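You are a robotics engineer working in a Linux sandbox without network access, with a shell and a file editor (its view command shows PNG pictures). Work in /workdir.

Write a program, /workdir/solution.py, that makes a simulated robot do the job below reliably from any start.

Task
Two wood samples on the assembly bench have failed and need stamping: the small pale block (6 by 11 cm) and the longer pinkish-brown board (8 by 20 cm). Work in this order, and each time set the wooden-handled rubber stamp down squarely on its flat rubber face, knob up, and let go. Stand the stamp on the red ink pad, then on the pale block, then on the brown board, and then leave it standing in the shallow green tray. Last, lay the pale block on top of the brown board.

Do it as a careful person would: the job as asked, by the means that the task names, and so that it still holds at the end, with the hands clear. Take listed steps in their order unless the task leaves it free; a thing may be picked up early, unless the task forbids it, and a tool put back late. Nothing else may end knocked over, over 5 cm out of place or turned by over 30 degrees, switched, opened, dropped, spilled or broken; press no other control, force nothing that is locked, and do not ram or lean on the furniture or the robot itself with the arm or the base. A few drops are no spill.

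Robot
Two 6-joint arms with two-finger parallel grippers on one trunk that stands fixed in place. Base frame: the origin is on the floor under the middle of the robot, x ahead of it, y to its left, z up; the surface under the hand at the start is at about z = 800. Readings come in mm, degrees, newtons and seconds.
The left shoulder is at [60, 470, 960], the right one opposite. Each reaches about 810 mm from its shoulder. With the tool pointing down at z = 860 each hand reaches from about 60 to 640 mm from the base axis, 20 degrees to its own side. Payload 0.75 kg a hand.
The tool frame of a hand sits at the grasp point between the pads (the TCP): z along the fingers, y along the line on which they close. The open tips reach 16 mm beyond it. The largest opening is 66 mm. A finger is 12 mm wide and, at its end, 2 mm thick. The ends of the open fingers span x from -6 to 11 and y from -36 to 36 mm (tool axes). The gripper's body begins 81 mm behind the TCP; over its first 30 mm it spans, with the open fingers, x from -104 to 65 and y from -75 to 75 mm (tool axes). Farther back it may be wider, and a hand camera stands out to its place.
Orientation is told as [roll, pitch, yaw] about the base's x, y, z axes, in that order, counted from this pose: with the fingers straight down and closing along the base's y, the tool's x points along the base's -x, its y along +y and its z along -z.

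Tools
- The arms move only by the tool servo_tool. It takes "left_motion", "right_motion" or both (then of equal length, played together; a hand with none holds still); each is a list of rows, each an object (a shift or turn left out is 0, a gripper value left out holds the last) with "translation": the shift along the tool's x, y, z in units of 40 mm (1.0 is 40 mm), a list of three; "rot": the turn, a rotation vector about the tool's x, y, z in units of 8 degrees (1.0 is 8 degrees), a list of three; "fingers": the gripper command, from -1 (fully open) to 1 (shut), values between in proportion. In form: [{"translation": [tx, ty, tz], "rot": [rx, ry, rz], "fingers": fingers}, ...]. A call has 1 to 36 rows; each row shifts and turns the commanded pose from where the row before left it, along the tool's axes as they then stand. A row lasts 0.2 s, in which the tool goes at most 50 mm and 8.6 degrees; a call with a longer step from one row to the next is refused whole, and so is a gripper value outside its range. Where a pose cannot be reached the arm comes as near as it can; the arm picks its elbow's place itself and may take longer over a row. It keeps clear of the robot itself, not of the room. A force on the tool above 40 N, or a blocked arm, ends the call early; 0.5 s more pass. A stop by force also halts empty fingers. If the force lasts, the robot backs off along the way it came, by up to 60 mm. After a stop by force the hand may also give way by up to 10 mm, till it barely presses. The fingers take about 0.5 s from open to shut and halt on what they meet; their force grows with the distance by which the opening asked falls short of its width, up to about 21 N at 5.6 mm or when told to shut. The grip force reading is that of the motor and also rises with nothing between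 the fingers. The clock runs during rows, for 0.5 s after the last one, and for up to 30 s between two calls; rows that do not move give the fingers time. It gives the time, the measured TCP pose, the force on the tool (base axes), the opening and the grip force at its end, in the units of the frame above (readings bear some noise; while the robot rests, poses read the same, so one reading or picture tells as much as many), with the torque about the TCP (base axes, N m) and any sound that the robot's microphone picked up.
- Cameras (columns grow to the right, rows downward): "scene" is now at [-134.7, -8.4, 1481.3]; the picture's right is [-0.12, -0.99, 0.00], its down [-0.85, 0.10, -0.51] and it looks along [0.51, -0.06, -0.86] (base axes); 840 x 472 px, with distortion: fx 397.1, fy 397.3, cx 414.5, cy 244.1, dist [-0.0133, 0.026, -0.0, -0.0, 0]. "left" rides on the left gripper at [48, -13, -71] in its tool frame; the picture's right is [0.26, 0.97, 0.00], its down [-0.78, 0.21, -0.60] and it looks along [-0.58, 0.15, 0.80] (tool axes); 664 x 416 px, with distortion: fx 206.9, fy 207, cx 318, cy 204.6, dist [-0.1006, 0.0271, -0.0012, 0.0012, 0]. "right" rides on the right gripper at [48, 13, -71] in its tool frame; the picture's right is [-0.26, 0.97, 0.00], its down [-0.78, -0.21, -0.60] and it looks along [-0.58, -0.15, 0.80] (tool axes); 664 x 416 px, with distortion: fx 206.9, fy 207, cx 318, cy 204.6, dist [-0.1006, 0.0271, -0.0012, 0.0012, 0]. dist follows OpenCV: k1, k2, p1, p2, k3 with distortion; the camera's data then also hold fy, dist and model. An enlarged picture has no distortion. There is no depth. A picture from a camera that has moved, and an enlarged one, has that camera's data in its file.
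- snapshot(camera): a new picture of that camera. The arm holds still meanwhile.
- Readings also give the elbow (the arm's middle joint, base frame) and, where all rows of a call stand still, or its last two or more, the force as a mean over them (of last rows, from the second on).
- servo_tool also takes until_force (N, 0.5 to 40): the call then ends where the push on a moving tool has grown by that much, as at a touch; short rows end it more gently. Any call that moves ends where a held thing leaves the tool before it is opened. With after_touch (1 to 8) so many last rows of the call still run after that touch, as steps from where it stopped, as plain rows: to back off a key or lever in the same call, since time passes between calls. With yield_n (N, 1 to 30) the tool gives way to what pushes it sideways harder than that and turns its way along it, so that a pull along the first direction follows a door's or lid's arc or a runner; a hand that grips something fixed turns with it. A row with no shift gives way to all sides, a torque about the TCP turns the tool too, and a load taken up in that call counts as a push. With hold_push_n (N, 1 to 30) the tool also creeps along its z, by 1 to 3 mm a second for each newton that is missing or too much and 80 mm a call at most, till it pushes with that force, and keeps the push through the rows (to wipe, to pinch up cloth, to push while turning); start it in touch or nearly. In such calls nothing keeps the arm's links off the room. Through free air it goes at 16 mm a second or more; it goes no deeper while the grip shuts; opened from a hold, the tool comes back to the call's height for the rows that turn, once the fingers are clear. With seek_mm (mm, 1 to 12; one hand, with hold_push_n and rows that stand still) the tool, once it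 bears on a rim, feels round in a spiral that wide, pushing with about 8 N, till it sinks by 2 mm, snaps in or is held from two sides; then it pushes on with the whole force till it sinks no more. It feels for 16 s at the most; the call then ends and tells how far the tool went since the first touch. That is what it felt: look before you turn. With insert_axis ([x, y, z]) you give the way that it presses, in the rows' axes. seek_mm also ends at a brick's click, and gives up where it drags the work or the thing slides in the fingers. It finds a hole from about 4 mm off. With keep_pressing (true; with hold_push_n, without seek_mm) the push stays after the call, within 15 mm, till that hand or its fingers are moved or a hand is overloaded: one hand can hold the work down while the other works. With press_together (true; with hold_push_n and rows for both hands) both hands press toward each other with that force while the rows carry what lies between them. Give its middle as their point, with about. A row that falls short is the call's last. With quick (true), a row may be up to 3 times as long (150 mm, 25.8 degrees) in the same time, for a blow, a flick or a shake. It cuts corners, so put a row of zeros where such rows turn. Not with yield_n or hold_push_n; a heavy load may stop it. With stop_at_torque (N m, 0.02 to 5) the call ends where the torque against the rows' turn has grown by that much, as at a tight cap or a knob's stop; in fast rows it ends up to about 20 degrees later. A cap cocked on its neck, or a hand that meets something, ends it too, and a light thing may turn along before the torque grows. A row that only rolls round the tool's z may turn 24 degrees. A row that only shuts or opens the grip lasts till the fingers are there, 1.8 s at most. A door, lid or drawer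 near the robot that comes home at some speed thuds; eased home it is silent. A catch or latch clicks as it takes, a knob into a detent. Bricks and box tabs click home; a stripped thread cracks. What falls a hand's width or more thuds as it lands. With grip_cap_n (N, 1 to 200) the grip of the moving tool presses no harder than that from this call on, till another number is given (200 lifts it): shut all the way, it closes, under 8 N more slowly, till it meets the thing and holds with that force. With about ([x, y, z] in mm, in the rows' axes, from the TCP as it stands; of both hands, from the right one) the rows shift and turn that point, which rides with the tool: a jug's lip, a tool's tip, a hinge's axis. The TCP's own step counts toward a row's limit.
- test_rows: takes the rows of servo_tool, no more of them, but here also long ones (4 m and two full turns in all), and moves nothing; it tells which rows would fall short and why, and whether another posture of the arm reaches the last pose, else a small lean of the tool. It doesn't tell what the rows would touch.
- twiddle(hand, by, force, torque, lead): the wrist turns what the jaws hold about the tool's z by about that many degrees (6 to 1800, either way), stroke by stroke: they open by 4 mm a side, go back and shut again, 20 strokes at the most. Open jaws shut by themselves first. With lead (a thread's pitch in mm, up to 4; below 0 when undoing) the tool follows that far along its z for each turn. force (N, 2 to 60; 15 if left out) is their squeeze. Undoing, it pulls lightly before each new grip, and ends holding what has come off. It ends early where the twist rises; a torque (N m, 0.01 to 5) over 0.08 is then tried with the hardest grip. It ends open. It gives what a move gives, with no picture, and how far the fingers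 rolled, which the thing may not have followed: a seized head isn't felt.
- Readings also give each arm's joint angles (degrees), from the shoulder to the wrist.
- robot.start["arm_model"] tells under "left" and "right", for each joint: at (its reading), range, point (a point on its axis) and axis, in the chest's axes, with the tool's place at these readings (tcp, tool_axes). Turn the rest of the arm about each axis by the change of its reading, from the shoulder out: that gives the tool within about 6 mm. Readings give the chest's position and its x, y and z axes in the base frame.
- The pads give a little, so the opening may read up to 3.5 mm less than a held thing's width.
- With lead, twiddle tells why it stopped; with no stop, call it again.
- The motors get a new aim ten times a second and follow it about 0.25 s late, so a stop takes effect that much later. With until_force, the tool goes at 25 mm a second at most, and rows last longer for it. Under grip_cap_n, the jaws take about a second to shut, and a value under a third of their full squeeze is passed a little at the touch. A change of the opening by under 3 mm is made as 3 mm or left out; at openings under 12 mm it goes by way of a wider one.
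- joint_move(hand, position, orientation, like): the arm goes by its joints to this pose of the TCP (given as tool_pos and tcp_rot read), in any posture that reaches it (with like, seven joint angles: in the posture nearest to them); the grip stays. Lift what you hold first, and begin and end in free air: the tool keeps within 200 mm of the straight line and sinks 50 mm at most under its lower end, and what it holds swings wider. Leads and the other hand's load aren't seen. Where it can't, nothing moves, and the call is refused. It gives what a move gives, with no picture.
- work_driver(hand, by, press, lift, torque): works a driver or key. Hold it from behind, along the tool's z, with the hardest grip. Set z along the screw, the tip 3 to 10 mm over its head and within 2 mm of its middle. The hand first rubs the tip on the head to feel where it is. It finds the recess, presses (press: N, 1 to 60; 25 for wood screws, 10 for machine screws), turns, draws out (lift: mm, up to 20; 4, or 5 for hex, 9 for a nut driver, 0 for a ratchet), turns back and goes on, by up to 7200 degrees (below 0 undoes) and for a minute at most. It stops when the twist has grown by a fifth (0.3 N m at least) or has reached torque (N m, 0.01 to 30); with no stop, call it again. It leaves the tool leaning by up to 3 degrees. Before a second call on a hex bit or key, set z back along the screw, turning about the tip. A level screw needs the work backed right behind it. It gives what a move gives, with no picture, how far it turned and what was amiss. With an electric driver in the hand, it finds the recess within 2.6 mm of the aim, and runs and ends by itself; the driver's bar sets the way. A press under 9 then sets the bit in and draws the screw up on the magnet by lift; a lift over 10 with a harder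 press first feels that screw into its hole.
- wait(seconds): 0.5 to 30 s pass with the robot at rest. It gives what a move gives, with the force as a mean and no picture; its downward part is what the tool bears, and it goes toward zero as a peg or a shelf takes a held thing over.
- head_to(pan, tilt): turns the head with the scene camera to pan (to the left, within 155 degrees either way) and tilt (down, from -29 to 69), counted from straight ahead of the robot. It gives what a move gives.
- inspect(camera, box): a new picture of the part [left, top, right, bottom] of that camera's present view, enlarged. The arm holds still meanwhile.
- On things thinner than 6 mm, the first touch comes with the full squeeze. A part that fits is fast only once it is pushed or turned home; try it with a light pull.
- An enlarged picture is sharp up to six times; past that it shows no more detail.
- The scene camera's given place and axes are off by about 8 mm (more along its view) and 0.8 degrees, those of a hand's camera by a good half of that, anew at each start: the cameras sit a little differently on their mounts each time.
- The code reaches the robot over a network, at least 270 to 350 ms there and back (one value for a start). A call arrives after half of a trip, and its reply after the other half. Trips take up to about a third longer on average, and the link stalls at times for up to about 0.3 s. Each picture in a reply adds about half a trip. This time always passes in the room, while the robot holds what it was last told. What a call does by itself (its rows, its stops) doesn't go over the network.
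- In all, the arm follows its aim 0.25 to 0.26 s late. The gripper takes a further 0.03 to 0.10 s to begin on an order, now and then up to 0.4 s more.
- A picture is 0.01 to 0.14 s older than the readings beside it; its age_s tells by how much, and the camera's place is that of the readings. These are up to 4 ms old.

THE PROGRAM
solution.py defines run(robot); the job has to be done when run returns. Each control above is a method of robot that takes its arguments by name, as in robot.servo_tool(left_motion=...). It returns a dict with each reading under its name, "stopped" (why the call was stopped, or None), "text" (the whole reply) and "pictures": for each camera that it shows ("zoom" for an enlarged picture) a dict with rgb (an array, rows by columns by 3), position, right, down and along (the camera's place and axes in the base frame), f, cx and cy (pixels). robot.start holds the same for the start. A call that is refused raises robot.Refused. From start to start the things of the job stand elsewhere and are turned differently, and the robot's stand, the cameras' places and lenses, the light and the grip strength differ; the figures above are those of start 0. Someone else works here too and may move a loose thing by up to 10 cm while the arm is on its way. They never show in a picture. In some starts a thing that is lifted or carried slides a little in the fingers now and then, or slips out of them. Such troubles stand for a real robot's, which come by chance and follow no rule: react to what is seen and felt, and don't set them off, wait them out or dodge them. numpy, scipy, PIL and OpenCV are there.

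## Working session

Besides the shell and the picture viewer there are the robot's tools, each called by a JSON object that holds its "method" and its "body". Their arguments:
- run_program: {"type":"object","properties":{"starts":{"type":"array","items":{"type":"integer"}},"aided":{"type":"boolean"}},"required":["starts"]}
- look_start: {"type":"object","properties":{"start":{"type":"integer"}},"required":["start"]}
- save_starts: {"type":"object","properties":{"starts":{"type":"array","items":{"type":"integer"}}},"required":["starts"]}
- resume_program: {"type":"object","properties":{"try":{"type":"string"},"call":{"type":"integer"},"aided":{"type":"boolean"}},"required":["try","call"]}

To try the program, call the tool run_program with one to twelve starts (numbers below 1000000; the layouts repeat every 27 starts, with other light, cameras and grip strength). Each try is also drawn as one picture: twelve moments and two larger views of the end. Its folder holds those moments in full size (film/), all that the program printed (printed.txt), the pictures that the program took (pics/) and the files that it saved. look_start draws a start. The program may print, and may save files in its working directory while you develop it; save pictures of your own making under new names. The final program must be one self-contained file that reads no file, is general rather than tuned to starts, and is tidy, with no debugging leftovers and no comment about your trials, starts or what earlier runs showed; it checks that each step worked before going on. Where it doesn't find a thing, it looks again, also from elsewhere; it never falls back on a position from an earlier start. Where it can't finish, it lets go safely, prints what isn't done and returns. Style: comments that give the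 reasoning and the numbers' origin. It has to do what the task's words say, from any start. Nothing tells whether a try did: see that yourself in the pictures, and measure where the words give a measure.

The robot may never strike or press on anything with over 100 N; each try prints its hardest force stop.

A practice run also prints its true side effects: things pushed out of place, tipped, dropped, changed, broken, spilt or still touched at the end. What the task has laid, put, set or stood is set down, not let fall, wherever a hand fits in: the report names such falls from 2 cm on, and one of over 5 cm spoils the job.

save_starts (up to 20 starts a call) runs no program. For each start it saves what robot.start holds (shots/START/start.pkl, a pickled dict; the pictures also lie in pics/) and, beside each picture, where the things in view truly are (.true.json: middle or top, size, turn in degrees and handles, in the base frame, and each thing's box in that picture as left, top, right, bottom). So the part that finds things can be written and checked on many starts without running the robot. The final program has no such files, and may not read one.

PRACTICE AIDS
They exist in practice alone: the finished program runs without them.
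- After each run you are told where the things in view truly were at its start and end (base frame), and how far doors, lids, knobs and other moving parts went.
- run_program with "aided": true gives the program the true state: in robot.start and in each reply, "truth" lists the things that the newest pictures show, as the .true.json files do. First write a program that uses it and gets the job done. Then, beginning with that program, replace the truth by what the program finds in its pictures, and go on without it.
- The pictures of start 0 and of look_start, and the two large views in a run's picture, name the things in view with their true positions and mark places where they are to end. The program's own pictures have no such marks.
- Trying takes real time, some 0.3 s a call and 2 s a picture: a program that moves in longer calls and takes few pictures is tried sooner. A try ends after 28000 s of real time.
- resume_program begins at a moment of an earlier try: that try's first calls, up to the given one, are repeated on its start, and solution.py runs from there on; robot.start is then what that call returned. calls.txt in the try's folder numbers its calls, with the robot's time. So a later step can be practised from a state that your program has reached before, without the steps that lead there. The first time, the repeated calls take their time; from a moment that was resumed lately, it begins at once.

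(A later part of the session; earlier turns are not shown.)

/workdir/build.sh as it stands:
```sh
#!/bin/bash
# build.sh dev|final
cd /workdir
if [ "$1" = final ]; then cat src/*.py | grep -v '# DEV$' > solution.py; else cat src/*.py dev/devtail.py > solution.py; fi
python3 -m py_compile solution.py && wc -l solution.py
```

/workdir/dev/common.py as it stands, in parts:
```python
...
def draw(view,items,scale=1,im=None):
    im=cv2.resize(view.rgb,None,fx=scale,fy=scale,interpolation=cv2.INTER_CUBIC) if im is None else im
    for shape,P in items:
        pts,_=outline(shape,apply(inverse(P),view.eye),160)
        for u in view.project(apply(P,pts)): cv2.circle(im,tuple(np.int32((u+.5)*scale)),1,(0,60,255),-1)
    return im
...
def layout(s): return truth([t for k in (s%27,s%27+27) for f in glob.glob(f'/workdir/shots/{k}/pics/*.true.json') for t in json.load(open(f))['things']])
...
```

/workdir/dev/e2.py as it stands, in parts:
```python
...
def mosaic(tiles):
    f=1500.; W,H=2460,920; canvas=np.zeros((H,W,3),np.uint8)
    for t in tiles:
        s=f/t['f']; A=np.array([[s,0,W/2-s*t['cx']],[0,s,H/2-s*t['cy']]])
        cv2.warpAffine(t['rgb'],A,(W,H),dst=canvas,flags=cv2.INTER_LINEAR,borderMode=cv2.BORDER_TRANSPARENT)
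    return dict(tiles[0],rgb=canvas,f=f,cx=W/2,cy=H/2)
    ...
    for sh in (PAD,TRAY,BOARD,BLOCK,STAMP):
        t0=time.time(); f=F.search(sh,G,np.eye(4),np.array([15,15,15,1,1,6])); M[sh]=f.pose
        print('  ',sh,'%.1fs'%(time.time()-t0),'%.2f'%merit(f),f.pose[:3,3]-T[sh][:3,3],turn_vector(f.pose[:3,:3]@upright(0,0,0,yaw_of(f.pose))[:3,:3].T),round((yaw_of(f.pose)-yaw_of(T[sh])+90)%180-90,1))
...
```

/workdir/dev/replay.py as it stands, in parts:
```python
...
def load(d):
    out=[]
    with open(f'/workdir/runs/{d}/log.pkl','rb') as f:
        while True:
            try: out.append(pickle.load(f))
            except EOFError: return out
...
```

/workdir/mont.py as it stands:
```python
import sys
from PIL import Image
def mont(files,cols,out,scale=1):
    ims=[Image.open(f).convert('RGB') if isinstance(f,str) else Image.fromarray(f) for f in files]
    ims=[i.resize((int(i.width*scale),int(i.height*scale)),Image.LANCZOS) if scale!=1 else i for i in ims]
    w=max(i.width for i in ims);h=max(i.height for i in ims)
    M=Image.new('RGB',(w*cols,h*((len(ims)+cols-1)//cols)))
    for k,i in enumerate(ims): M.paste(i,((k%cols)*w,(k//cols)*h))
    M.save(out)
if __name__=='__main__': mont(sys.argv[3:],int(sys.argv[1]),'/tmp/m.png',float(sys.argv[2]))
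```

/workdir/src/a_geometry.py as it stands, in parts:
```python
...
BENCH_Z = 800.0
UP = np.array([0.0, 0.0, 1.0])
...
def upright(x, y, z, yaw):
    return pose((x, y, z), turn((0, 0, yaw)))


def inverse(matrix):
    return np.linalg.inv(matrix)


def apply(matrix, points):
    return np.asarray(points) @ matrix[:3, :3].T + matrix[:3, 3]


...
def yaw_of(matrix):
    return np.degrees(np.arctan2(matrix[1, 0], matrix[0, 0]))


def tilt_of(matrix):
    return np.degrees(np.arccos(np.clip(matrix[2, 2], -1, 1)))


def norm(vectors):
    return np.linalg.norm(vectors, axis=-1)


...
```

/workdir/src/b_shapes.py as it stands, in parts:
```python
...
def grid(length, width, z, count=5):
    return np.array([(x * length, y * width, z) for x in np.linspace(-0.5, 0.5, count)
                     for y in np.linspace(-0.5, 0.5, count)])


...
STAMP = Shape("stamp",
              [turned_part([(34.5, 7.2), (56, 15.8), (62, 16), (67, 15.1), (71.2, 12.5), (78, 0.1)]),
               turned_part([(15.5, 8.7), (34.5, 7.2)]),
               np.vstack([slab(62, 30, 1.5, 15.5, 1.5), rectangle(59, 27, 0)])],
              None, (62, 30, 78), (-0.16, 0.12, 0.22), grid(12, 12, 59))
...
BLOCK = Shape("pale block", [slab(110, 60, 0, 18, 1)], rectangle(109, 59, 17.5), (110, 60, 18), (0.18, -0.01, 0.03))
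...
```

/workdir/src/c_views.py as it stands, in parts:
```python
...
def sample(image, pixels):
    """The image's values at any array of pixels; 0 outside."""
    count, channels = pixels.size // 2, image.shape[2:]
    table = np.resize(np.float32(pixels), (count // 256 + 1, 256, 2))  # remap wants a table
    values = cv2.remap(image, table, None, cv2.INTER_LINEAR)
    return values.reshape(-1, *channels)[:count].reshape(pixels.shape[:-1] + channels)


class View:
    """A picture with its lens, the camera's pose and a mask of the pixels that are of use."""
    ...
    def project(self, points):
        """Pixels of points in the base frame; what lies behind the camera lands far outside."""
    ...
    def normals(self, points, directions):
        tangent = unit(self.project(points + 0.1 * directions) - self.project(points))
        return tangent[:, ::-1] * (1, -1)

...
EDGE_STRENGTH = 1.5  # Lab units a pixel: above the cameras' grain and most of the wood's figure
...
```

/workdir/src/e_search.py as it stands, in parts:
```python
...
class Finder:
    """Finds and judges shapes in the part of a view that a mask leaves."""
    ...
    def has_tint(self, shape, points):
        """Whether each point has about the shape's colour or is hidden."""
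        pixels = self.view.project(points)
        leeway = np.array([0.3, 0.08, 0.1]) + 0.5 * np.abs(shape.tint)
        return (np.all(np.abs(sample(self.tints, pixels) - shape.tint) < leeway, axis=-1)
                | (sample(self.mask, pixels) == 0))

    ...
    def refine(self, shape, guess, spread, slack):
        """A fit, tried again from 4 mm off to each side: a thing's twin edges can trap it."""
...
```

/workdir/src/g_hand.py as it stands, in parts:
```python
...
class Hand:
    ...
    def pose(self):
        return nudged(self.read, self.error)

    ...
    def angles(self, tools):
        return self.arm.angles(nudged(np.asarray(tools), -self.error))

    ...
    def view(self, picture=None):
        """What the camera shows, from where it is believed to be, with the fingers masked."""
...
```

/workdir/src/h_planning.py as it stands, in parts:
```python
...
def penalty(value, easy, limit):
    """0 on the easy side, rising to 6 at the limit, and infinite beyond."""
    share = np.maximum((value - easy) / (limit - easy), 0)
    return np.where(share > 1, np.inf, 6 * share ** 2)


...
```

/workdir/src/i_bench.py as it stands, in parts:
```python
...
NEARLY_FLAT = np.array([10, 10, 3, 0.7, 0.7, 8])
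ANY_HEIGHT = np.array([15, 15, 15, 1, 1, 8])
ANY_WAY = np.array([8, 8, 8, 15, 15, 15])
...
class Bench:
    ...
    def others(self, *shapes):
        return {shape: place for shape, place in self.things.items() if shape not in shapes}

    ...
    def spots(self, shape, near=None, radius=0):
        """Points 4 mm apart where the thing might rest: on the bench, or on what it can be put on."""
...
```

View /tmp/m.png

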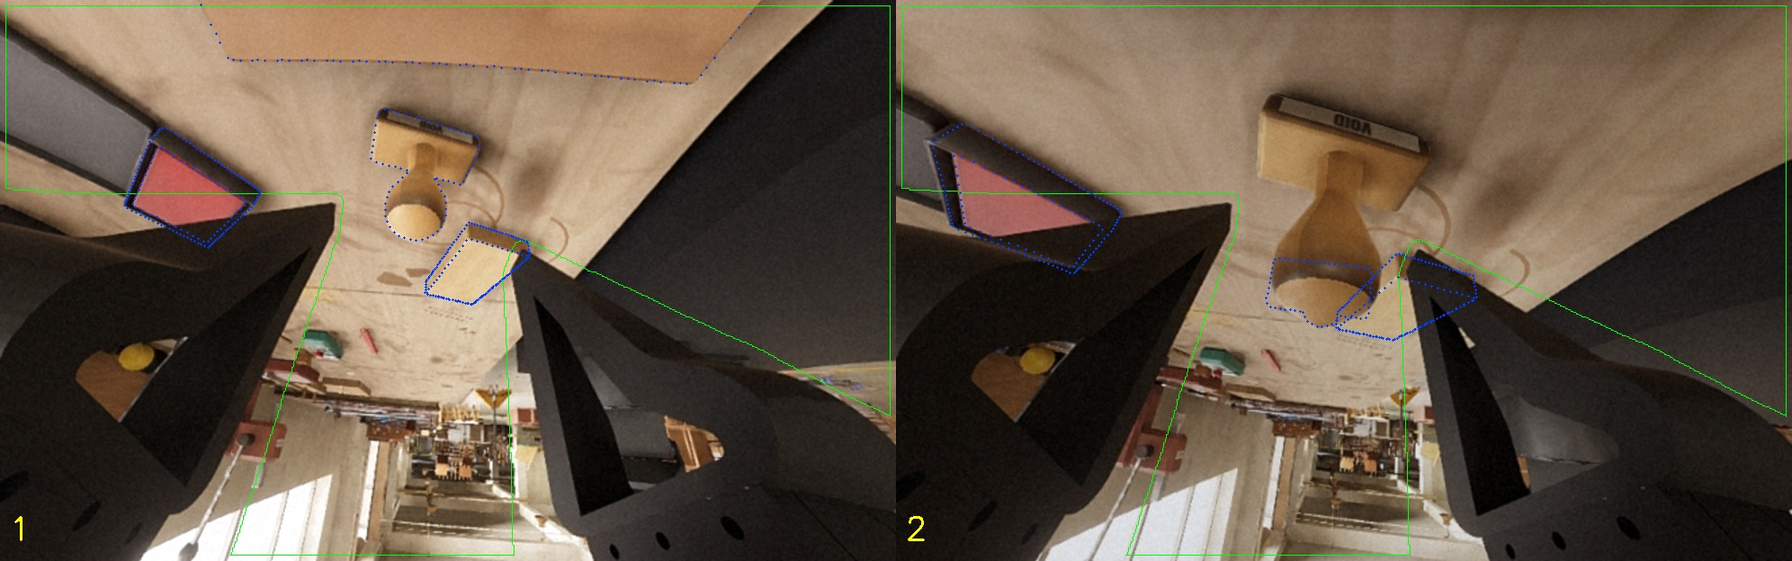

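```bash
cd /workdir && cat > ed.py <<'E'
def sub(name,*pairs):
    import glob
    p=glob.glob(f'/workdir/src/{name}*.py')[0]; s=open(p).read()
    for a,b in zip(pairs[::2],pairs[1::2]):
        assert s.count(a)==1,(name,s.count(a),a)
        s=s.replace(a,b)
    open(p,'w').write(s)
E
python3 - <<'E'
from ed import sub
sub('c_','''    agrees = (np.abs(offsets - slopes @ step) < 1.5) & (strengths > EDGE_STRENGTH)
''','''    agrees = ((np.abs(offsets - slopes @ step) < 1.5) & (strengths > EDGE_STRENGTH)
              & view.runs_across(pixels + offsets[:, None] * normals, normals))
''','''    def edges_near(self''','''    def runs_across(self, pixels, normals):
        """Whether the edges at these pixels are within 30 degrees of square to the normals."""
        def change(way, beside):
            return norm(sum(sample(self.lab, pixels + 1.5 * way + k * beside)
                            - sample(self.lab, pixels - 1.5 * way + k * beside) for k in (-1, 0, 1)))

        tangents = normals[:, ::-1] * (1, -1)
        return change(tangents, normals) < np.tan(np.radians(30)) * change(normals, tangents)

    def edges_near(self''')
sub('b_','(-0.16, 0.12, 0.22), grid(12, 12, 59))','(0.12, 0.22), grid(48, 18, 14))','(-0.8, 0.79, -0.09)','(0.79, -0.09)','(0.18, -0.01, 0.03)','(-0.01, 0.03)','(-0.09, 0.09, 0.06)','(0.09, 0.06)','(-0.04, -0.38, 0.14)','(-0.38, 0.14)',
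 "# its log_colour less that of the bench","# its log of red over green and of green over blue, less the bench's")
sub('e_','''        return colours - np.median(bench[bench[:, 0] > np.percentile(bench[:, 0], 90) - 0.6], axis=0)''',
'''        return colours[..., 1:] - np.median(bench[bench[:, 0] > np.percentile(bench[:, 0], 90) - 0.6, 1:], axis=0)''',
'np.array([0.3, 0.08, 0.1])','np.array([0.08, 0.1])')
sub('h_','''    cost += penalty(np.abs(angles[:, 3]), 30, 150)
''','''    cost += penalty(np.abs(angles[:, 3]), 0, 150) + (angles[:, 5] / 150) ** 2
''')
sub('i_','NEARLY_FLAT = np.array([10, 10, 3, 0.7, 0.7, 8])','NEARLY_FLAT = np.array([10, 10, 1, 0.5, 0.5, 8])',
'''        for other, place in self.others(shape, STAMP).items():
            if shape is STAMP or shape is BLOCK:
                inside = np.all(np.abs(apply(inverse(place), spots)[:, :2]) < other.size[:2] / 2, axis=1)
                spots[inside, 2] = np.maximum(spots[inside, 2], place[2, 3] + other.size[2])
        return spots
''','''        return self.lowered(shape, spots)

    def lowered(self, shape, points):
        """The points, each put on the bench or on what the thing would stand on there."""
        points = points * (1, 1, 0) + BENCH_Z * UP
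        for other, place in self.others(shape, STAMP).items():
            if shape is STAMP or shape is BLOCK:
                inside = np.all(np.abs(apply(inverse(place), points)[:, :2]) < other.size[:2] / 2, axis=1)
                points[inside, 2] = np.maximum(points[inside, 2], place[2, 3] + other.size[2])
        return points
''')
sub('j_','''        spread = NEARLY_FLAT if tilt_of(guess) < 5 else ANY_WAY
        fit = finder.refine(shape, guess, spread, 5)
''','''        if tilt_of(guess) < 5:
            guess = upright(*bench.lowered(shape, guess[None, :3, 3])[0], yaw_of(guess))
        fit = finder.refine(shape, guess, NEARLY_FLAT if tilt_of(guess) < 5 else ANY_WAY, 5)
''','''f"{fit.support:.2f} {fit.seen:.2f}")  # DEV
        if fit.support < 0.75:
            fit = max(fit, bench''','''f"{fit.support:.2f} {fit.seen:.2f}", "tint", 100 * np.median(sample(finder.tints, view.project(apply(fit.pose, shape.swatch))), axis=0))  # DEV
        if fit.support < 0.75:
            fit = max(fit, bench''')
E
sed -i 's/np.array(\[15,15,15,1,1,6\])/ANY_HEIGHT/' dev/e2.py; python3 dev/e2.py | cut -c1-60; ./build.sh dev
```

```text
start 1
   ink pad 0.8s 0.89 [12.76 19.25  2.06] [-0.11 -0.49 -0.  ]
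   green tray 0.9s 0.90 [13.86 17.27  5.01] [-0.3   0.11  0.
   brown board 9.7s 0.95 [12.21 16.19  5.05] [ 0.62  0.47 -0
   pale block 5.3s 0.99 [14.88 17.65 -0.77] [-0.78 -0.17 -0.
   stamp 1.9s 0.60 [ 28.43  21.97 -24.94] [ 1.86  0.39 -0.  
  scale 0.9974 rot 0.12 shift [-16.43 -18.47] res [ 4.34  2.
start 8
   ink pad 0.6s 0.92 [11.01 11.19 -1.25] [ 0.63 -0.99  0.  ]
   green tray 0.9s 0.82 [6.67 7.29 0.47] [-1.4   1.4   0.02]
   brown board 8.9s 0.91 [4.01 6.01 5.2 ] [0.19 0.64 0.  ] 1
   pale block 5.4s 0.88 [1.25 9.27 5.11] [ 0.29  0.22 -0.  ]
   stamp 1.7s 0.45 [ 295.52 -257.81    5.46] [ 0.14 -0.11 -0
  scale 0.6261 rot 2.62 shift [-63.69  44.81] res [101.01 12
start 12
   ink pad 0.7s 0.94 [-2.11 -2.07 -8.28] [ 0.08  0.19 -0.  ]
   green tray 1.0s 0.91 [ 0.91 -5.96 -8.73] [-0.33  0.4   0.
   brown board 9.4s 0.97 [-7.11 -3.44  1.81] [0.1  1.41 0.  
   pale block 5.1s 0.96 [-6.23 -3.92 -1.5 ] [ 0.77  1.14 -0.
   stamp 1.6s 0.38 [118.96 379.83   5.  ] [-0.28 -2.41 -0.01
  scale 0.6002 rot 5.21 shift [-20.88 -72.89] res [112.17  5
start 19
   ink pad 0.6s 0.84 [  3.08  -4.   -26.92] [ 0.05 -0.39  0.
   green tray 1.0s 0.90 [ -4.61  -3.65 -20.04] [0.01 0.29 0.
   brown board 8.9s 0.95 [ -7.4   -2.46 -14.56] [-0.28  1.03
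   pale block 4.8s 0.98 [ -3.28  -2.74 -18.8 ] [0.08 0.87 0.
   stamp 1.6s 0.72 [-14.65  -2.3   -8.01] [ 0.53  0.89 -0.  
  scale 0.9811 rot 0.13 shift [5.37 3.03] res [6.58 2.78 1.0
start 22
   ink pad 0.6s 0.92 [-26.28   4.01  15.68] [-3.03 -0.87  0.
   green tray 0.8s 0.77 [-4.32  8.53  1.81] [-0.35  1.28 -0.
   brown board 9.1s 0.98 [-0.75  6.29 -4.87] [-0.35  0.61 -0
   pale block 5.0s 0.96 [-5.88  6.64 -1.45] [-0.51  0.63  0.
   stamp 1.4s 0.68 [  8.73  13.71 -22.97] [ 0.06  0.4  -0.  
  scale 1.0301 rot 0.18 shift [ 5.7  -7.83] res [15.62  7.05
1262 solution.py
```

{"method": "run_program", "body": {"starts": [6], "aided": true}}

```text
start 6: the program crashed; ended at 221 s after 126 calls; force stops 0; side effects: shelf sample is still touched; picture: runs/010_start6/film.png
truly, at the start (base frame, mm): rubber stamp middle [365.0, 141.0, 839.0], turned -15.0 degrees; ink pad top [565.0, 196.0, 814.0], turned -143.0 degrees; ash test piece middle [318.0, 276.0, 809.0], turned 71.0 degrees; walnut sample board middle [350.0, 47.0, 815.0], turned 0.0 degrees; kit tray top [404.0, -121.0, 804.0], turned -140.0 degrees; kit tray middle [404.0, -121.0, 815.0], turned -140.0 degrees; carpenter pencil middle [475.0, 577.0, 803.0], turned -92.0 degrees; ink pad middle [587.0, 167.0, 808.0], turned -143.0 degrees; moisture meter middle [570.0, 599.0, 814.0], turned 0.0 degrees; palm sander run button middle [738.0, 90.0, 900.0], slid to -0.0 (shut 0.0, open 5.0); bits drawer middle [390.0, 625.0, 668.0], slid to 0.0 (shut 0.0, open 312.0); beech dowel middle [670.0, 610.0, 805.0], turned -80.0 degrees; cordless driver trigger middle [797.0, 260.0, 948.0], slid to -0.0 (shut 0.0, open 5.0)
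truly, at the end (base frame, mm): rubber stamp middle [405.0, -124.0, 843.0], turned 40.0 degrees; ink pad top [565.0, 196.0, 814.0], turned -143.0 degrees; ash test piece middle [347.0, 41.0, 858.0], turned -180.0 degrees; walnut sample board middle [350.0, 47.0, 815.0], turned 0.0 degrees; kit tray top [404.0, -121.0, 804.0], turned -140.0 degrees; kit tray middle [404.0, -121.0, 815.0], turned -140.0 degrees; abrasives drawer middle [390.0, 95.0, 668.0], slid to 0.0 (shut 0.0, open 312.0); ink pad middle [587.0, 167.0, 808.0], turned -143.0 degrees; stool leg middle [500.0, -470.0, 814.0], turned -90.0 degrees; palm sander run button middle [738.0, 90.0, 900.0], slid to -0.0 (shut 0.0, open 5.0); stool leg middle [550.0, -470.0, 814.0], turned -90.0 degrees; palm sander pad middle [780.0, 90.0, 806.0], turned to 0.0 degrees (shut 0.0, open 360.0); sander battery middle [780.0, 90.0, 934.0], turned -90.0 degrees; clamps drawer middle [390.0, -435.0, 668.0], slid to 0.0 (shut 0.0, open 312.0); palm sander middle [807.0, 90.0, 863.0], turned -90.0 degrees
truly, parts that move: palm sander run button slides from 0 (shut) to 5 (open) mm: -0 at the start, -0 to -0 on the way, -0 at the end; bits drawer slides from 0 (shut) to 312 (open) mm: 0 at the start, 0 to 0 on the way, 0 at the end; cordless driver trigger slides from 0 (shut) to 5 (open) mm: -0 at the start, -0 to -0 on the way, -0 at the end; moisture meter power button slides from 0 (shut) to 5 (open) mm: -0 at the start, -0 to -0 on the way, -0 at the end; clamps drawer slides from 0 (shut) to 312 (open) mm: 0 at the start, 0 to 0 on the way, 0 at the end; abrasives drawer slides from 0 (shut) to 312 (open) mm: 0 at the start, 0 to 0 on the way, 0 at the end; palm sander pad turns from 0 (shut) to 360 (open) degrees: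 0 at the start, 0 to 0 on the way, 0 at the end; cordless driver direction slider slides from 0 (shut) to 12 (open) mm: -0 at the start, -0 to -0 on the way, -0 at the end
Traceback (most recent call last):
  File "solution.py", line 1225, in run
    job.transfer(shape, target)
    ~~~~~~~~~~~~^^^^^^^^^^^^^^^
  File "solution.py", line 1211, in transfer
    self.deliver(plan.hand, plan.place, target)
    ~~~~~~~~~~~~^^^^^^^^^^^^^^^^^^^^^^^^^^^^^^^
  File "solution.py", line 1172, in deliver
    moved = self.sight(view, target)
  File "solution.py", line 1092, in sight
    raise Trouble(f"the {shape} isn't to be seen where it was")
<run_path>.Trouble: the brown board isn't to be seen where it was
```

```bash
cd /workdir && sed -n '17,75p' runs/010_start6/log.txt | grep -v dump | cut -c1-150; echo ...; tail -42 runs/010_start6/log.txt | cut -c1-150;  python3 mont.py 4 0.5 $(ls runs/010_start6/d*.jpg | head -8) $(ls runs/010_start6/d*.jpg | tail -12)
```

```text
  look left True error [ 3.9 -2.6  0.8  1.  -1.8 -4.6] q [ 17.5  -5.1 103.6  -0.1  82.   17.5]
  look right True error [-3.5  2.2  1.   1.5  0.2 -0. ] q [56.  36.1 50.1  0.1 94.5 55.7]
plan stamp ink pad left 0.5 (365.8 138.0 863.9 yaw 91.3 tilt 155.0) (566.4 190.9 877.9 yaw 141.2 tilt 155.0)
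   move left 14 miss [-3.4 -3.   7.6 -1.4 -0.3 -0.1] head [ 1.  1. -1.  1. -1. -1.] sag [-0.1 -0.6  0.4  0.7 -0.4 -0.6]
   move left 2 miss [-0.  -0.9  1.  -0.1  0.2  0.1] head [ 1.  1.  1.  1. -1. -1.] sag [-0.1 -0.5  0.1  0.7 -0.2 -0.4]
  look left True error [-0.9 -5.7  0.1  0.2 -3.9 -4.1] q [ 35.9   9.4 110.7  28.2  46.7 -65. ]
  sight stamp [ 0.1 -2.  -1.6 -0.2  0.1 -1.9] 0.92 1.00 tint [16.1 29.2]
   move left 5 miss [-1.3  0.  -0.   0.1  0.2 -0.1] head [ 1.  1. -1.  1. -1. -1.] sag [ 0.  -0.6  0.1  0.7  0.1 -0.3]
   move left 1 miss [-0.7  0.8  0.8 -0.1  0.1 -0.1] head [ 1.   0.6 -0.7 -0.1  1.   1. ] sag [-0.1 -0.8  0.3  0.8  0.2 -0.6]
  look left True error [-1.3 -6.2 -0.4 -0.1 -3.8 -4.3] q [ 37.6  19.8 107.2  32.1  43.  -69.8]
  sight stamp [-0.4  0.8 -0.3 -0.4  0.3  0.4] 0.91 1.00 tint [20.7 34.5]
  grasp miss [-0.  -0.6 -3.1]
  width 27.3
   move left 5 miss [ 2.  -0.3  2.6 -0.1 -0.4  0.5] head [ 1. -1. -1. -1.  1.  1.] sag [-0.1 -1.   0.1  0.5  0.1  0.1]
   move left 12 miss [ 0.6 -0.4 -1.9  0.3 -0.1 -0.1] head [-1.  1. -1. -1.  1.  1.] sag [ 0.  -0.7 -0.   0.2 -0.   0.1]
   move left 4 miss [ 0.4  0.1 -0.9 -0.1 -0.1  0.2] head [-1.  1. -1. -1.  1.  1.] sag [-0.  -0.7  0.1  0.2 -0.4  0.3]
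  look left True error [-0.1 -9.1  2.1  1.7 -3.  -4.3] q [ 26.5  34.   71.7   6.4  53.  -11.4]
  held stamp [ 0.8 -0.2  0.6 -0.5 -0.4 -0.4] 0.86 0.74 27.3
  sight ink pad [ 0.3 -0.  -0.2 -0.1 -0.1 -0.3] 0.90 0.48 tint [117.3  -6.1]
   move left 4 miss [ 0.1  0.7 -0.3 -0.1 -0.3 -0.3] head [-1.  1.  1.  1. -1. -1.] sag [-0.1 -0.9  0.6  0.3 -0.9 -0.2]
  look left True error [-0.2 -9.4  2.1  1.8 -3.  -4.3] q [ 26.   35.1  75.6   8.6  47.4 -12.8]
  held stamp [ 0.   0.1  0.1 -0.  -0.2  0.1] 0.84 0.74 27.2
  sight ink pad [-0.4  0.4 -0.1  0.1  0.2  0.7] 0.97 0.64 tint [83.5  9.2]
  place miss [ 0.2  0.6 -8.3 -0.  -0.2  0.3]
   move left 2 miss [-0.3 -0.7  1.3  0.1  0.2  0.1] head [-0.9  1.   1.  -1.  -1.   1. ] sag [-0.  -0.8  0.2  0.2 -0.4  0.1]
   lower 2.9 behind 0.0
   move left 1 miss [-0.9 -0.6 -1.3 -0.   0.1 -0.1] head [ 0.9  1.  -0.3 -1.  -1.   1. ] sag [ 0.1 -0.8  0.5  0.3 -0.6  0. ]
   lower 1.2 behind 1.3
   move left 1 miss [-1.6  0.2 -2.7  0.3  0.5 -0.2] head [ 1.  1.  1.  1. -1. -1.] sag [ 0.1 -0.6  0.5  0.4 -0.3 -0.1]
   lower 0.9 behind 2.7
   move left 1 miss [-1.7  0.1 -3.   0.5  0.5  0. ] head [ 1.  1.  1.  1.  1. -1.] sag [ 0.2 -0.3  0.4 -0.   0.2  0.3]
   lower 0.9 behind 5.7
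   move left 1 miss [ 0.2  0.2  0.  -0.  -0.   0.1] head [0. 0. 0. 0. 0. 0.] sag [ 0.  -0.8  0.5  0.3 -0.6  0.1]
   move left 7 miss [ 0.8  0.7  6.3 -0.2 -0.5  0.2] head [-1. -1.  1. -1.  1.  1.] sag [ 0.  -1.4  0.3  0.1 -0.4  0.3]
  look left True error [ 0.5 -8.6  2.4  1.8 -3.1 -4.2] q [ 25.1  27.5  81.    9.2  49.6 -13.7]
  sight stamp [ 0.1  0.2 -0.4 -0.2 -0.1 -0.3] 0.93 1.00 tint [ 8.7 13.2]
  sight ink pad [ 1.8 -0.9 -1.6 -0.1  0.1 -0.6] 0.92 0.84 tint [37.8  2.5]
  room 13.828891292480003
plan stamp pale block left 0.5 (568.5 191.1 877.4 yaw 156.4 tilt 154.8) (321.0 274.8 881.9 yaw -169.3 tilt 155.0)
   move left 2 miss [-0.6 -0.4  1.1 -0.   0.2 -0.3] head [-1. -1. -1. -1.  1.  1.] sag [-0.  -1.4  0.1  0.4  0.  -0.1]
   move left 4 miss [ 0.3  1.3 -1.4  0.2  0.2  0.2] head [ 1. -1.  1. -1. -1.  1.] sag [-0.1 -1.3  0.1  0.2  0.2  0.1]
   move left 2 miss [ 1.  -1.2 -5.5 -0.   0.3 -0.2] head [-0.7  1.   1.  -1.  -1.   1. ] sag [-0.1 -0.6 -0.   0.6 -0.2 -0.3]
  look left True error [ 0.2 -9.4  2.9  1.8 -2.6 -4.5] q [28.5 25.4 81.7 -1.6 49.5 10.7]
  sight stamp [ 0.4  0.3  0.7 -0.1 -0.1  0.3] 0.95 1.00 tint [ 7.8 10.1]
   move left 6 miss [-3.4 -0.6 -1.9  0.  -0.1 -0.1] head [-1.  1. -1. -1. -1.  1.] sag [ 0.1 -1.   1.1  0.4 -1.1 -0.1]
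   move left 1 miss [ 2.3 -0.6  6.  -0.3 -0.5  0.1] head [ 1. -1.  1. -1. -1.  1.] sag [ 0.1 -1.4  0.7  0.4 -0.8 -0. ]
   move left 1 miss [0.6 0.1 0.5 0.1 0.2 0.1] head [-0.1 -1.  -1.  -1.   1.   1. ] sag [ 0.  -1.2  0.2  0.3 -0.3  0. ]
  look left True error [ -0.1 -10.3   2.8   1.9  -2.6  -4.6] q [28.4 34.5 78.4 -1.8 43.5 11. ]
  sight stamp [-0.5 -0.   1.5 -0.   0.1 -0.2] 0.97 1.00 tint [5.  5.7]
  grasp miss [-0.6  1.1 -0.8]
  width 28.5
...
   lower 0.2 behind 2.7
   move right 1 miss [-0.9 -1.  -3.  -0.   0.5  0. ] head [ 1.   1.  -0.7 -1.   1.   1. ] sag [-0.1  0.5 -0.  -0.6  0.3  0.2]
   lower 0.2 behind 5.7
   move right 1 miss [-0.5 -0.1 -0.1  0.   0.1  0. ] head [0. 0. 0. 0. 0. 0.] sag [-0.  -0.1 -0.  -0.3 -0.1  0.1]
   move right 6 miss [ 0.3  0.6  2.6  0.1 -0.2 -0.1] head [-1.  -1.  -0.4 -1.   1.   1. ] sag [ 0.  -0.3 -0.3 -0.5 -0.   0.4]
  look right True error [-3.3  0.9  2.6  1.4 -0.9 -0.8] q [ 35.6  16.9  98.5  22.5  52.2 -61.7]
  sight stamp [ 1.  -1.4 -0.6  0.1 -0.1  0.1] 0.92 1.00 tint [15.7 33.2]
  dump 24
  sight green tray [ 1.2  0.4  0.4  0.1  0.  -0.1] 0.91 0.71 tint [-44.2  33.6]
  dump 25
  room 30.262759960651806
plan pale block brown board left 2.1 (320.1 273.6 820.1 yaw 70.6 tilt 169.9) (351.1 44.9 850.3 yaw 179.4 tilt 170.1)
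   move right 2 miss [-0.6  1.2 -0.5  0.1  0.3 -0.3] head [-1. -1. -1. -1.  1.  1.] sag [ 0.2 -0.1 -0.4 -0.4  0.1  0.8]
   move right 12 miss [ 2.6  2.3 -3.2 -0.6  1.1  0.5] head [-1. -1. -1. -1.  1.  1.] sag [ 1.4  1.2 -0.5 -0.9  0.1  1.6]
   move right 1 miss [-0.3  0.6 -0.4 -0.1  0.2  0. ] head [-1. -1. -1. -1.  1.  1.] sag [ 1.7  1.2 -0.5 -1.   0.1  1.9]
   move left 13 miss [-0.9 -6.   4.6 -0.4 -0.9 -1. ] head [ 1.  1. -1.  1. -1. -1.] sag [ 0.7  0.2 -0.6  0.1  0.2  0.2]
   move left 3 miss [ 0.1  1.6 -1.8 -0.1 -0.   0.2] head [ 1.  1. -1.  1. -1. -1.] sag [ 0.4  0.1 -0.2  0.2 -0.2  0. ]
   move left 5 miss [ 1.   0.1  2.2 -0.3 -0.1  0.4] head [-1.  1.  1.  1. -1. -1.] sag [ 0.2 -0.2 -0.3  0.3 -0.   0.2]
  look left True error [ 2.  -4.7 -0.9  0.  -2.8 -4.9] q [ 26.9   4.5 123.1  13.7  54.2 -86.4]
  sight pale block [ 0.1 -0.8 -0.4 -0.1  0.1  0. ] 0.93 1.00 tint [0.4 7.5]
  dump 26
   move left 4 miss [-1.3  0.2 -0.1 -0.1  0.1 -0. ] head [ 1.  1.  1.  1. -1.  1.] sag [ 0.2 -0.3 -0.   0.6 -0.2  0. ]
   move left 1 miss [-0.4  1.7 -0.2  0.2  0.1 -0.1] head [ 1. -1.  1.  1. -1. -1.] sag [ 0.1 -0.4  0.1  0.3 -0.  -0.1]
  look left True error [ 1.  -5.4 -0.6 -0.  -3.  -5. ] q [ 29.7   8.8 125.5  16.   46.5 -85.4]
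  sight pale block [-0.1 -0.6 -0.7  0.   0.1 -0.1] 0.96 0.98 tint [ 3.4 10.1]
  dump 27
  grasp miss [ 0.8 -0.1  0.5]
   move left 3 miss [ 1.9 -0.7  0.8  0.1  0.1  0.1] head [ 1.  1.  1.  1. -1. -1.] sag [ 0.  -0.2 -0.5  0.2  0.5  0.2]
   lower 10.0 behind 0.0
   move left 2 miss [-1.9  0.2  0.4 -0.   0.  -0.1] head [-0.  1. -1.  1. -1. -1.] sag [ 0.1 -0.5 -0.1  0.2  0.4  0.2]
   lower 4.6 behind 0.0
   move left 1 miss [ 0.8 -1.   1.6 -0.1 -0.  -0.2] head [ 1.  1.  1.  1. -1. -1.] sag [ 0.1 -0.6 -0.4  0.3  0.8  0. ]
   lower -0.0 behind 0.0
  width 59.1
   move left 5 miss [ 0.3  0.5 -3.6 -0.3  0.   0.4] head [ 1. -1. -1. -1.  1.  1.] sag [-0.1 -0.2  0.   0.8 -0.2 -0.3]
   move left 12 miss [-3.2 -0.6  3.  -0.1  0.3  0. ] head [ 1.   1.  -1.  -1.  -0.8  1. ] sag [ 0.2 -0.8  0.2  1.   0.3 -0. ]
   move left 12 miss [ 4.6 -3.4  3.1 -0.7 -0.3  0.1] head [ 1.  1. -1. -1.  1.  1.] sag [-0.1 -0.6 -0.8  1.   0.3 -0.2]
   move left 5 miss [-0.1 -1.  -0.2  0.2 -0.4 -0.2] head [ 1.  1. -1. -1.  1.  1.] sag [ 0.2 -0.4 -0.9  0.5  0.3  0.1]
  look left True error [-2.5 -9.5  1.4 -0.2 -1.6 -5. ] q [57.7 34.7 76.3 -6.  66.1 64.7]
  held pale block [ 0.7 -1.5  1.1 -0.1  0.2 -0.2] 0.88 0.82 59.1
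  sight brown board [ 0.  -0.   0.1  0.   0.  -0.2] 1.00 0.04 tint [-1.2  2.6]
  dump 28
```

View /tmp/m.png

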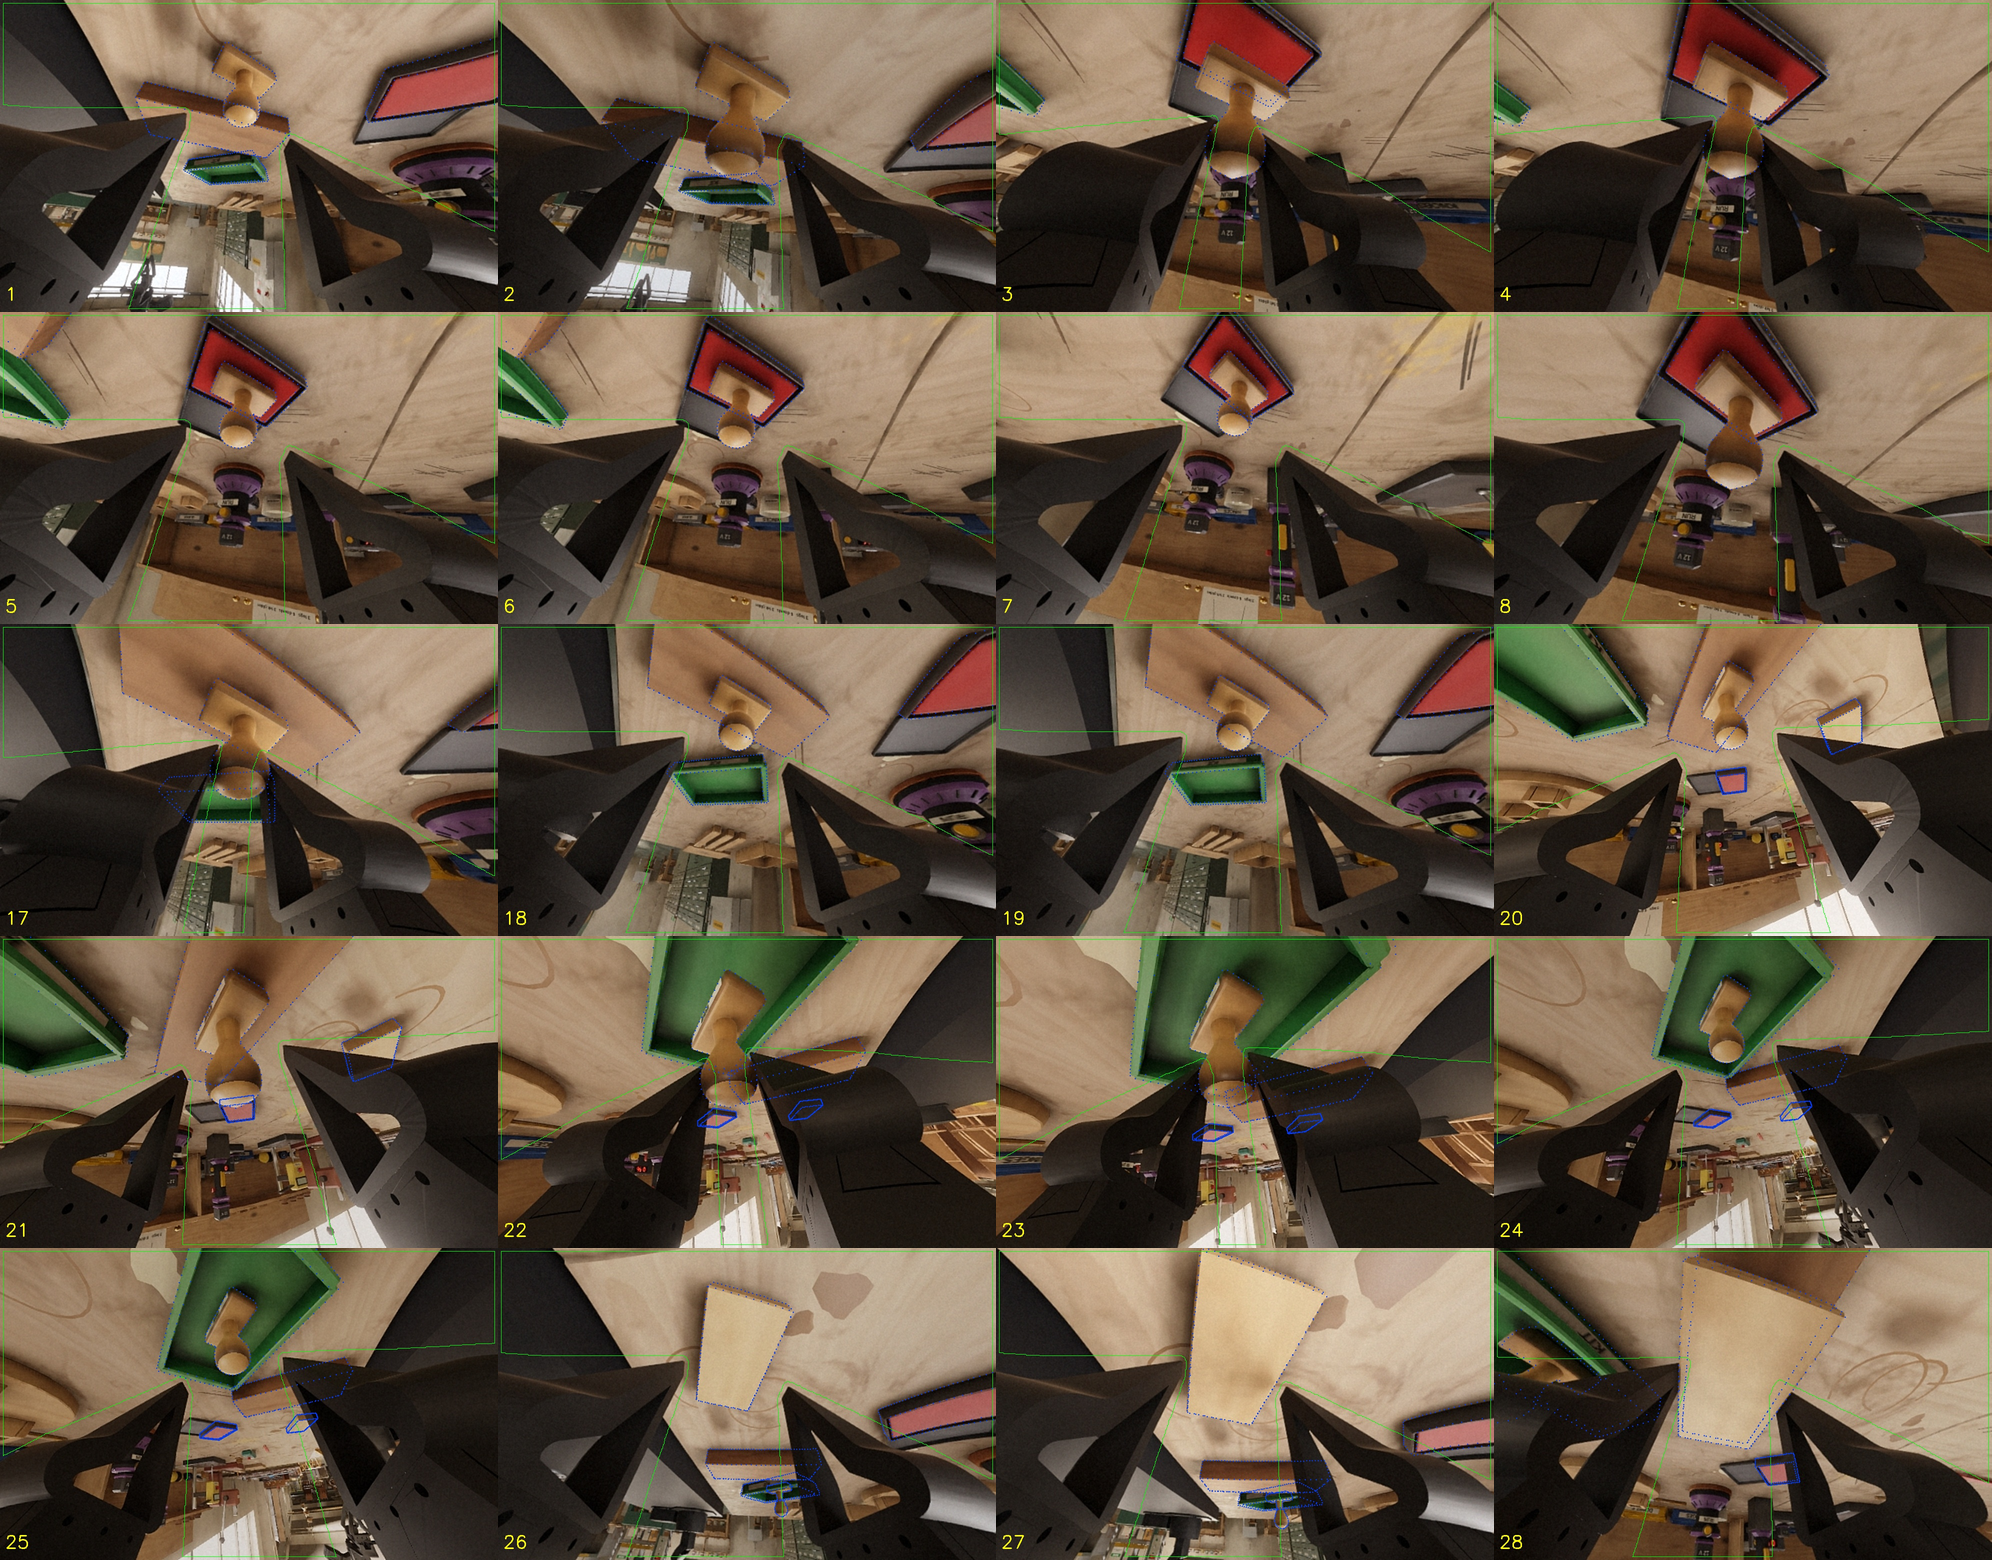

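```bash
cd /workdir && ls -l --time-style=full-iso solution.py runs/010_start6/{d01.jpg,d28.jpg,film.png,log.pkl,calls.txt} runs/010_start6/pics | cut -c25-120 | head -14; ls runs/010_start6/pics/*.png | wc -l; grep -E "sight|held" runs/010_start6/log.txt | cut -c1-100; df -h /workdir | tail -1
```

```text
    2663 1970-01-01 00:00:00.000000000 +0000 runs/010_start6/calls.txt
  188757 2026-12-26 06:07:01.087963177 +0000 runs/010_start6/d01.jpg
  185779 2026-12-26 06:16:43.408131408 +0000 runs/010_start6/d28.jpg
 1552002 1970-01-01 00:00:00.000000000 +0000 runs/010_start6/film.png
   63994 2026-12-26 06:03:25.178257387 +0000 solution.py



    274 1970-01-01 00:00:00.000000000 +0000 000_left.json
 440024 1970-01-01 00:00:00.000000000 +0000 000_left.png
    277 1970-01-01 00:00:00.000000000 +0000 000_right.json
 429054 1970-01-01 00:00:00.000000000 +0000 000_right.png
    269 1970-01-01 00:00:00.000000000 +0000 000_scene.json
 539386 1970-01-01 00:00:00.000000000 +0000 000_scene.png
35
  sight stamp [ 0.1 -2.  -1.6 -0.2  0.1 -1.9] 0.92 1.00 tint [16.1 29.2]
  sight stamp [-0.4  0.8 -0.3 -0.4  0.3  0.4] 0.91 1.00 tint [20.7 34.5]
  held stamp [ 0.8 -0.2  0.6 -0.5 -0.4 -0.4] 0.86 0.74 27.3
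  sight ink pad [ 0.3 -0.  -0.2 -0.1 -0.1 -0.3] 0.90 0.48 tint [117.3  -6.1]
  held stamp [ 0.   0.1  0.1 -0.  -0.2  0.1] 0.84 0.74 27.2
  sight ink pad [-0.4  0.4 -0.1  0.1  0.2  0.7] 0.97 0.64 tint [83.5  9.2]
  sight stamp [ 0.1  0.2 -0.4 -0.2 -0.1 -0.3] 0.93 1.00 tint [ 8.7 13.2]
  sight ink pad [ 1.8 -0.9 -1.6 -0.1  0.1 -0.6] 0.92 0.84 tint [37.8  2.5]
  sight stamp [ 0.4  0.3  0.7 -0.1 -0.1  0.3] 0.95 1.00 tint [ 7.8 10.1]
  sight stamp [-0.5 -0.   1.5 -0.   0.1 -0.2] 0.97 1.00 tint [5.  5.7]
  held stamp [ 1.4 -2.5  0.9 -1.3  0.  -1. ] 0.89 0.75 28.3
  sight pale block [ 0.  -0.1  0.   0.   0.2 -0. ] 0.97 0.47 tint [2.8 8.8]
  held stamp [-0.2  0.2 -0.2 -0.   0.7 -0.3] 0.94 0.75 28.3
  sight pale block [ 0.5  1.  -0.8 -0.4 -0.  -0. ] 0.88 0.62 tint [ 8.4 14. ]
  sight stamp [-1.7  0.5 -1.1  0.   0.4  0.4] 0.81 1.00 tint [ 6.8 12.7]
  sight pale block [ 0.  -0.7 -0.6 -0.1  0.  -0. ] 0.94 0.68 tint [ 5.6 10.5]
  sight stamp [-0.7 -1.  -0.6 -0.2 -0.1  0.2] 0.85 1.00 tint [ 7.6 15.5]
  sight stamp [-0.3 -0.1  0.1 -0.4  0.3 -0.2] 0.85 1.00 tint [ 5.6 10.4]
  sight stamp [-0.  -0.   0.  -0.4  0.4 -0.1] 0.91 1.00 tint [ 5.7 11.8]
  held stamp [ 2.  -0.1  0.7 -0.6 -0.4  0. ] 0.95 0.72 27.5
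  sight brown board [ 0.5  0.  -0.5  0.3 -0.  -0.1] 0.96 0.56 tint [11.7  9.9]
  held stamp [ 0.   0.   0.  -0.1 -0.1  0.2] 0.91 0.72 27.5
  sight brown board [-0.1 -0.1 -0.6  0.4 -0.   0. ] 0.96 0.61 tint [11.  10.2]
  sight stamp [ 0.2  0.2 -1.   0.1  0.   0.2] 0.88 1.00 tint [14.4 30.1]
  sight brown board [ 0.2  0.2 -0.4 -0.   0.1 -0.1] 0.96 0.76 tint [12.3  9.1]
  sight stamp [ 0.2  1.9 -0.3 -0.1 -0.   0.3] 0.84 1.00 tint [13.4 24.8]
  sight stamp [-0.3 -0.3  0.3 -0.2  0.1 -0.1] 0.90 1.00 tint [15.9 27.3]
  held stamp [ 0.1  1.2  1.1  1.5  0.  -0.6] 0.96 0.70 27.7
  sight green tray [-0.4 -0.9  0.3  0.1  0.  -0.1] 0.98 0.46 tint [-32.4  27.4]
  held stamp [-0.  -0.1 -0.  -0.6 -0.1  0.1] 0.93 0.70 27.7
  sight green tray [-1.1 -0.5  0.2  0.  -0.1  0.1] 0.85 0.39 tint [ 4.9 36.5]
  sight stamp [ 1.  -1.4 -0.6  0.1 -0.1  0.1] 0.92 1.00 tint [15.7 33.2]
  sight green tray [ 1.2  0.4  0.4  0.1  0.  -0.1] 0.91 0.71 tint [-44.2  33.6]
  sight pale block [ 0.1 -0.8 -0.4 -0.1  0.1  0. ] 0.93 1.00 tint [0.4 7.5]
  sight pale block [-0.1 -0.6 -0.7  0.   0.1 -0.1] 0.96 0.98 tint [ 3.4 10.1]
  held pale block [ 0.7 -1.5  1.1 -0.1  0.2 -0.2] 0.88 0.82 59.1
  sight brown board [ 0.  -0.   0.1  0.   0.  -0.2] 1.00 0.04 tint [-1.2  2.6]
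/dev/vda        252G  2.1G   80G   3% /ls: cannot access 'runs/010_start6/log.pkl': No such file or directory
```

```bash
cd /workdir && cat > /tmp/t.py <<'E'
import sys; sys.path.insert(0,'/workdir/dev')
from e2 import *
ims=[]
for s in (1,8,12,19,22):
    log=pickle.load(open(f'runs/005_start{s}/log.pkl','rb'))
    v=View(mosaic([r['pictures']['zoom'] for t,r in log if t=='tile'])); T=layout(s); F=Finder(v,v.clear)
    f=F.refine(STAMP,T[STAMP],ANY_HEIGHT,20); u=np.int32(v.project(f.pose[:3,3]+[0,0,30]))
    print(s,f.support,np.median(sample(F.tints,v.project(apply(f.pose,STAMP.swatch))),axis=0),[sample(F.tints,v.project(apply(f.pose,np.array([0,0,z])))) for z in (14,35,59)],F.has_tint(STAMP,apply(f.pose,STAMP.swatch)).mean())
    ims.append(draw(v,[(STAMP,f.pose)])[u[1]-90:u[1]+90,u[0]-90:u[0]+90])
mont(ims,5,'/tmp/m.png',2)
E
python3 /tmp/t.py
```

```text
1 0.5948275862068966 [0.18 0.24] [array([0.23, 0.24], dtype=float32), array([0.38, 0.51], dtype=float32), array([0.3 , 0.34], dtype=float32)] 0.6
8 0.9328358208955224 [0.01 0.03] [array([0.32, 0.56], dtype=float32), array([0.29, 0.51], dtype=float32), array([0.18, 0.38], dtype=float32)] 0.6
12 0.9344262295081968 [0.09 0.11] [array([0.33, 0.56], dtype=float32), array([0.29, 0.48], dtype=float32), array([0.16, 0.35], dtype=float32)] 0.72
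19 0.49137931034482757 [0.19 0.28] [array([0.29, 0.49], dtype=float32), array([0.27, 0.32], dtype=float32), array([0.05, 0.12], dtype=float32)] 0.64
22 0.9043478260869565 [0.15 0.22] [array([0.28, 0.5 ], dtype=float32), array([0.27, 0.46], dtype=float32), array([0.17, 0.33], dtype=float32)] 0.76
```

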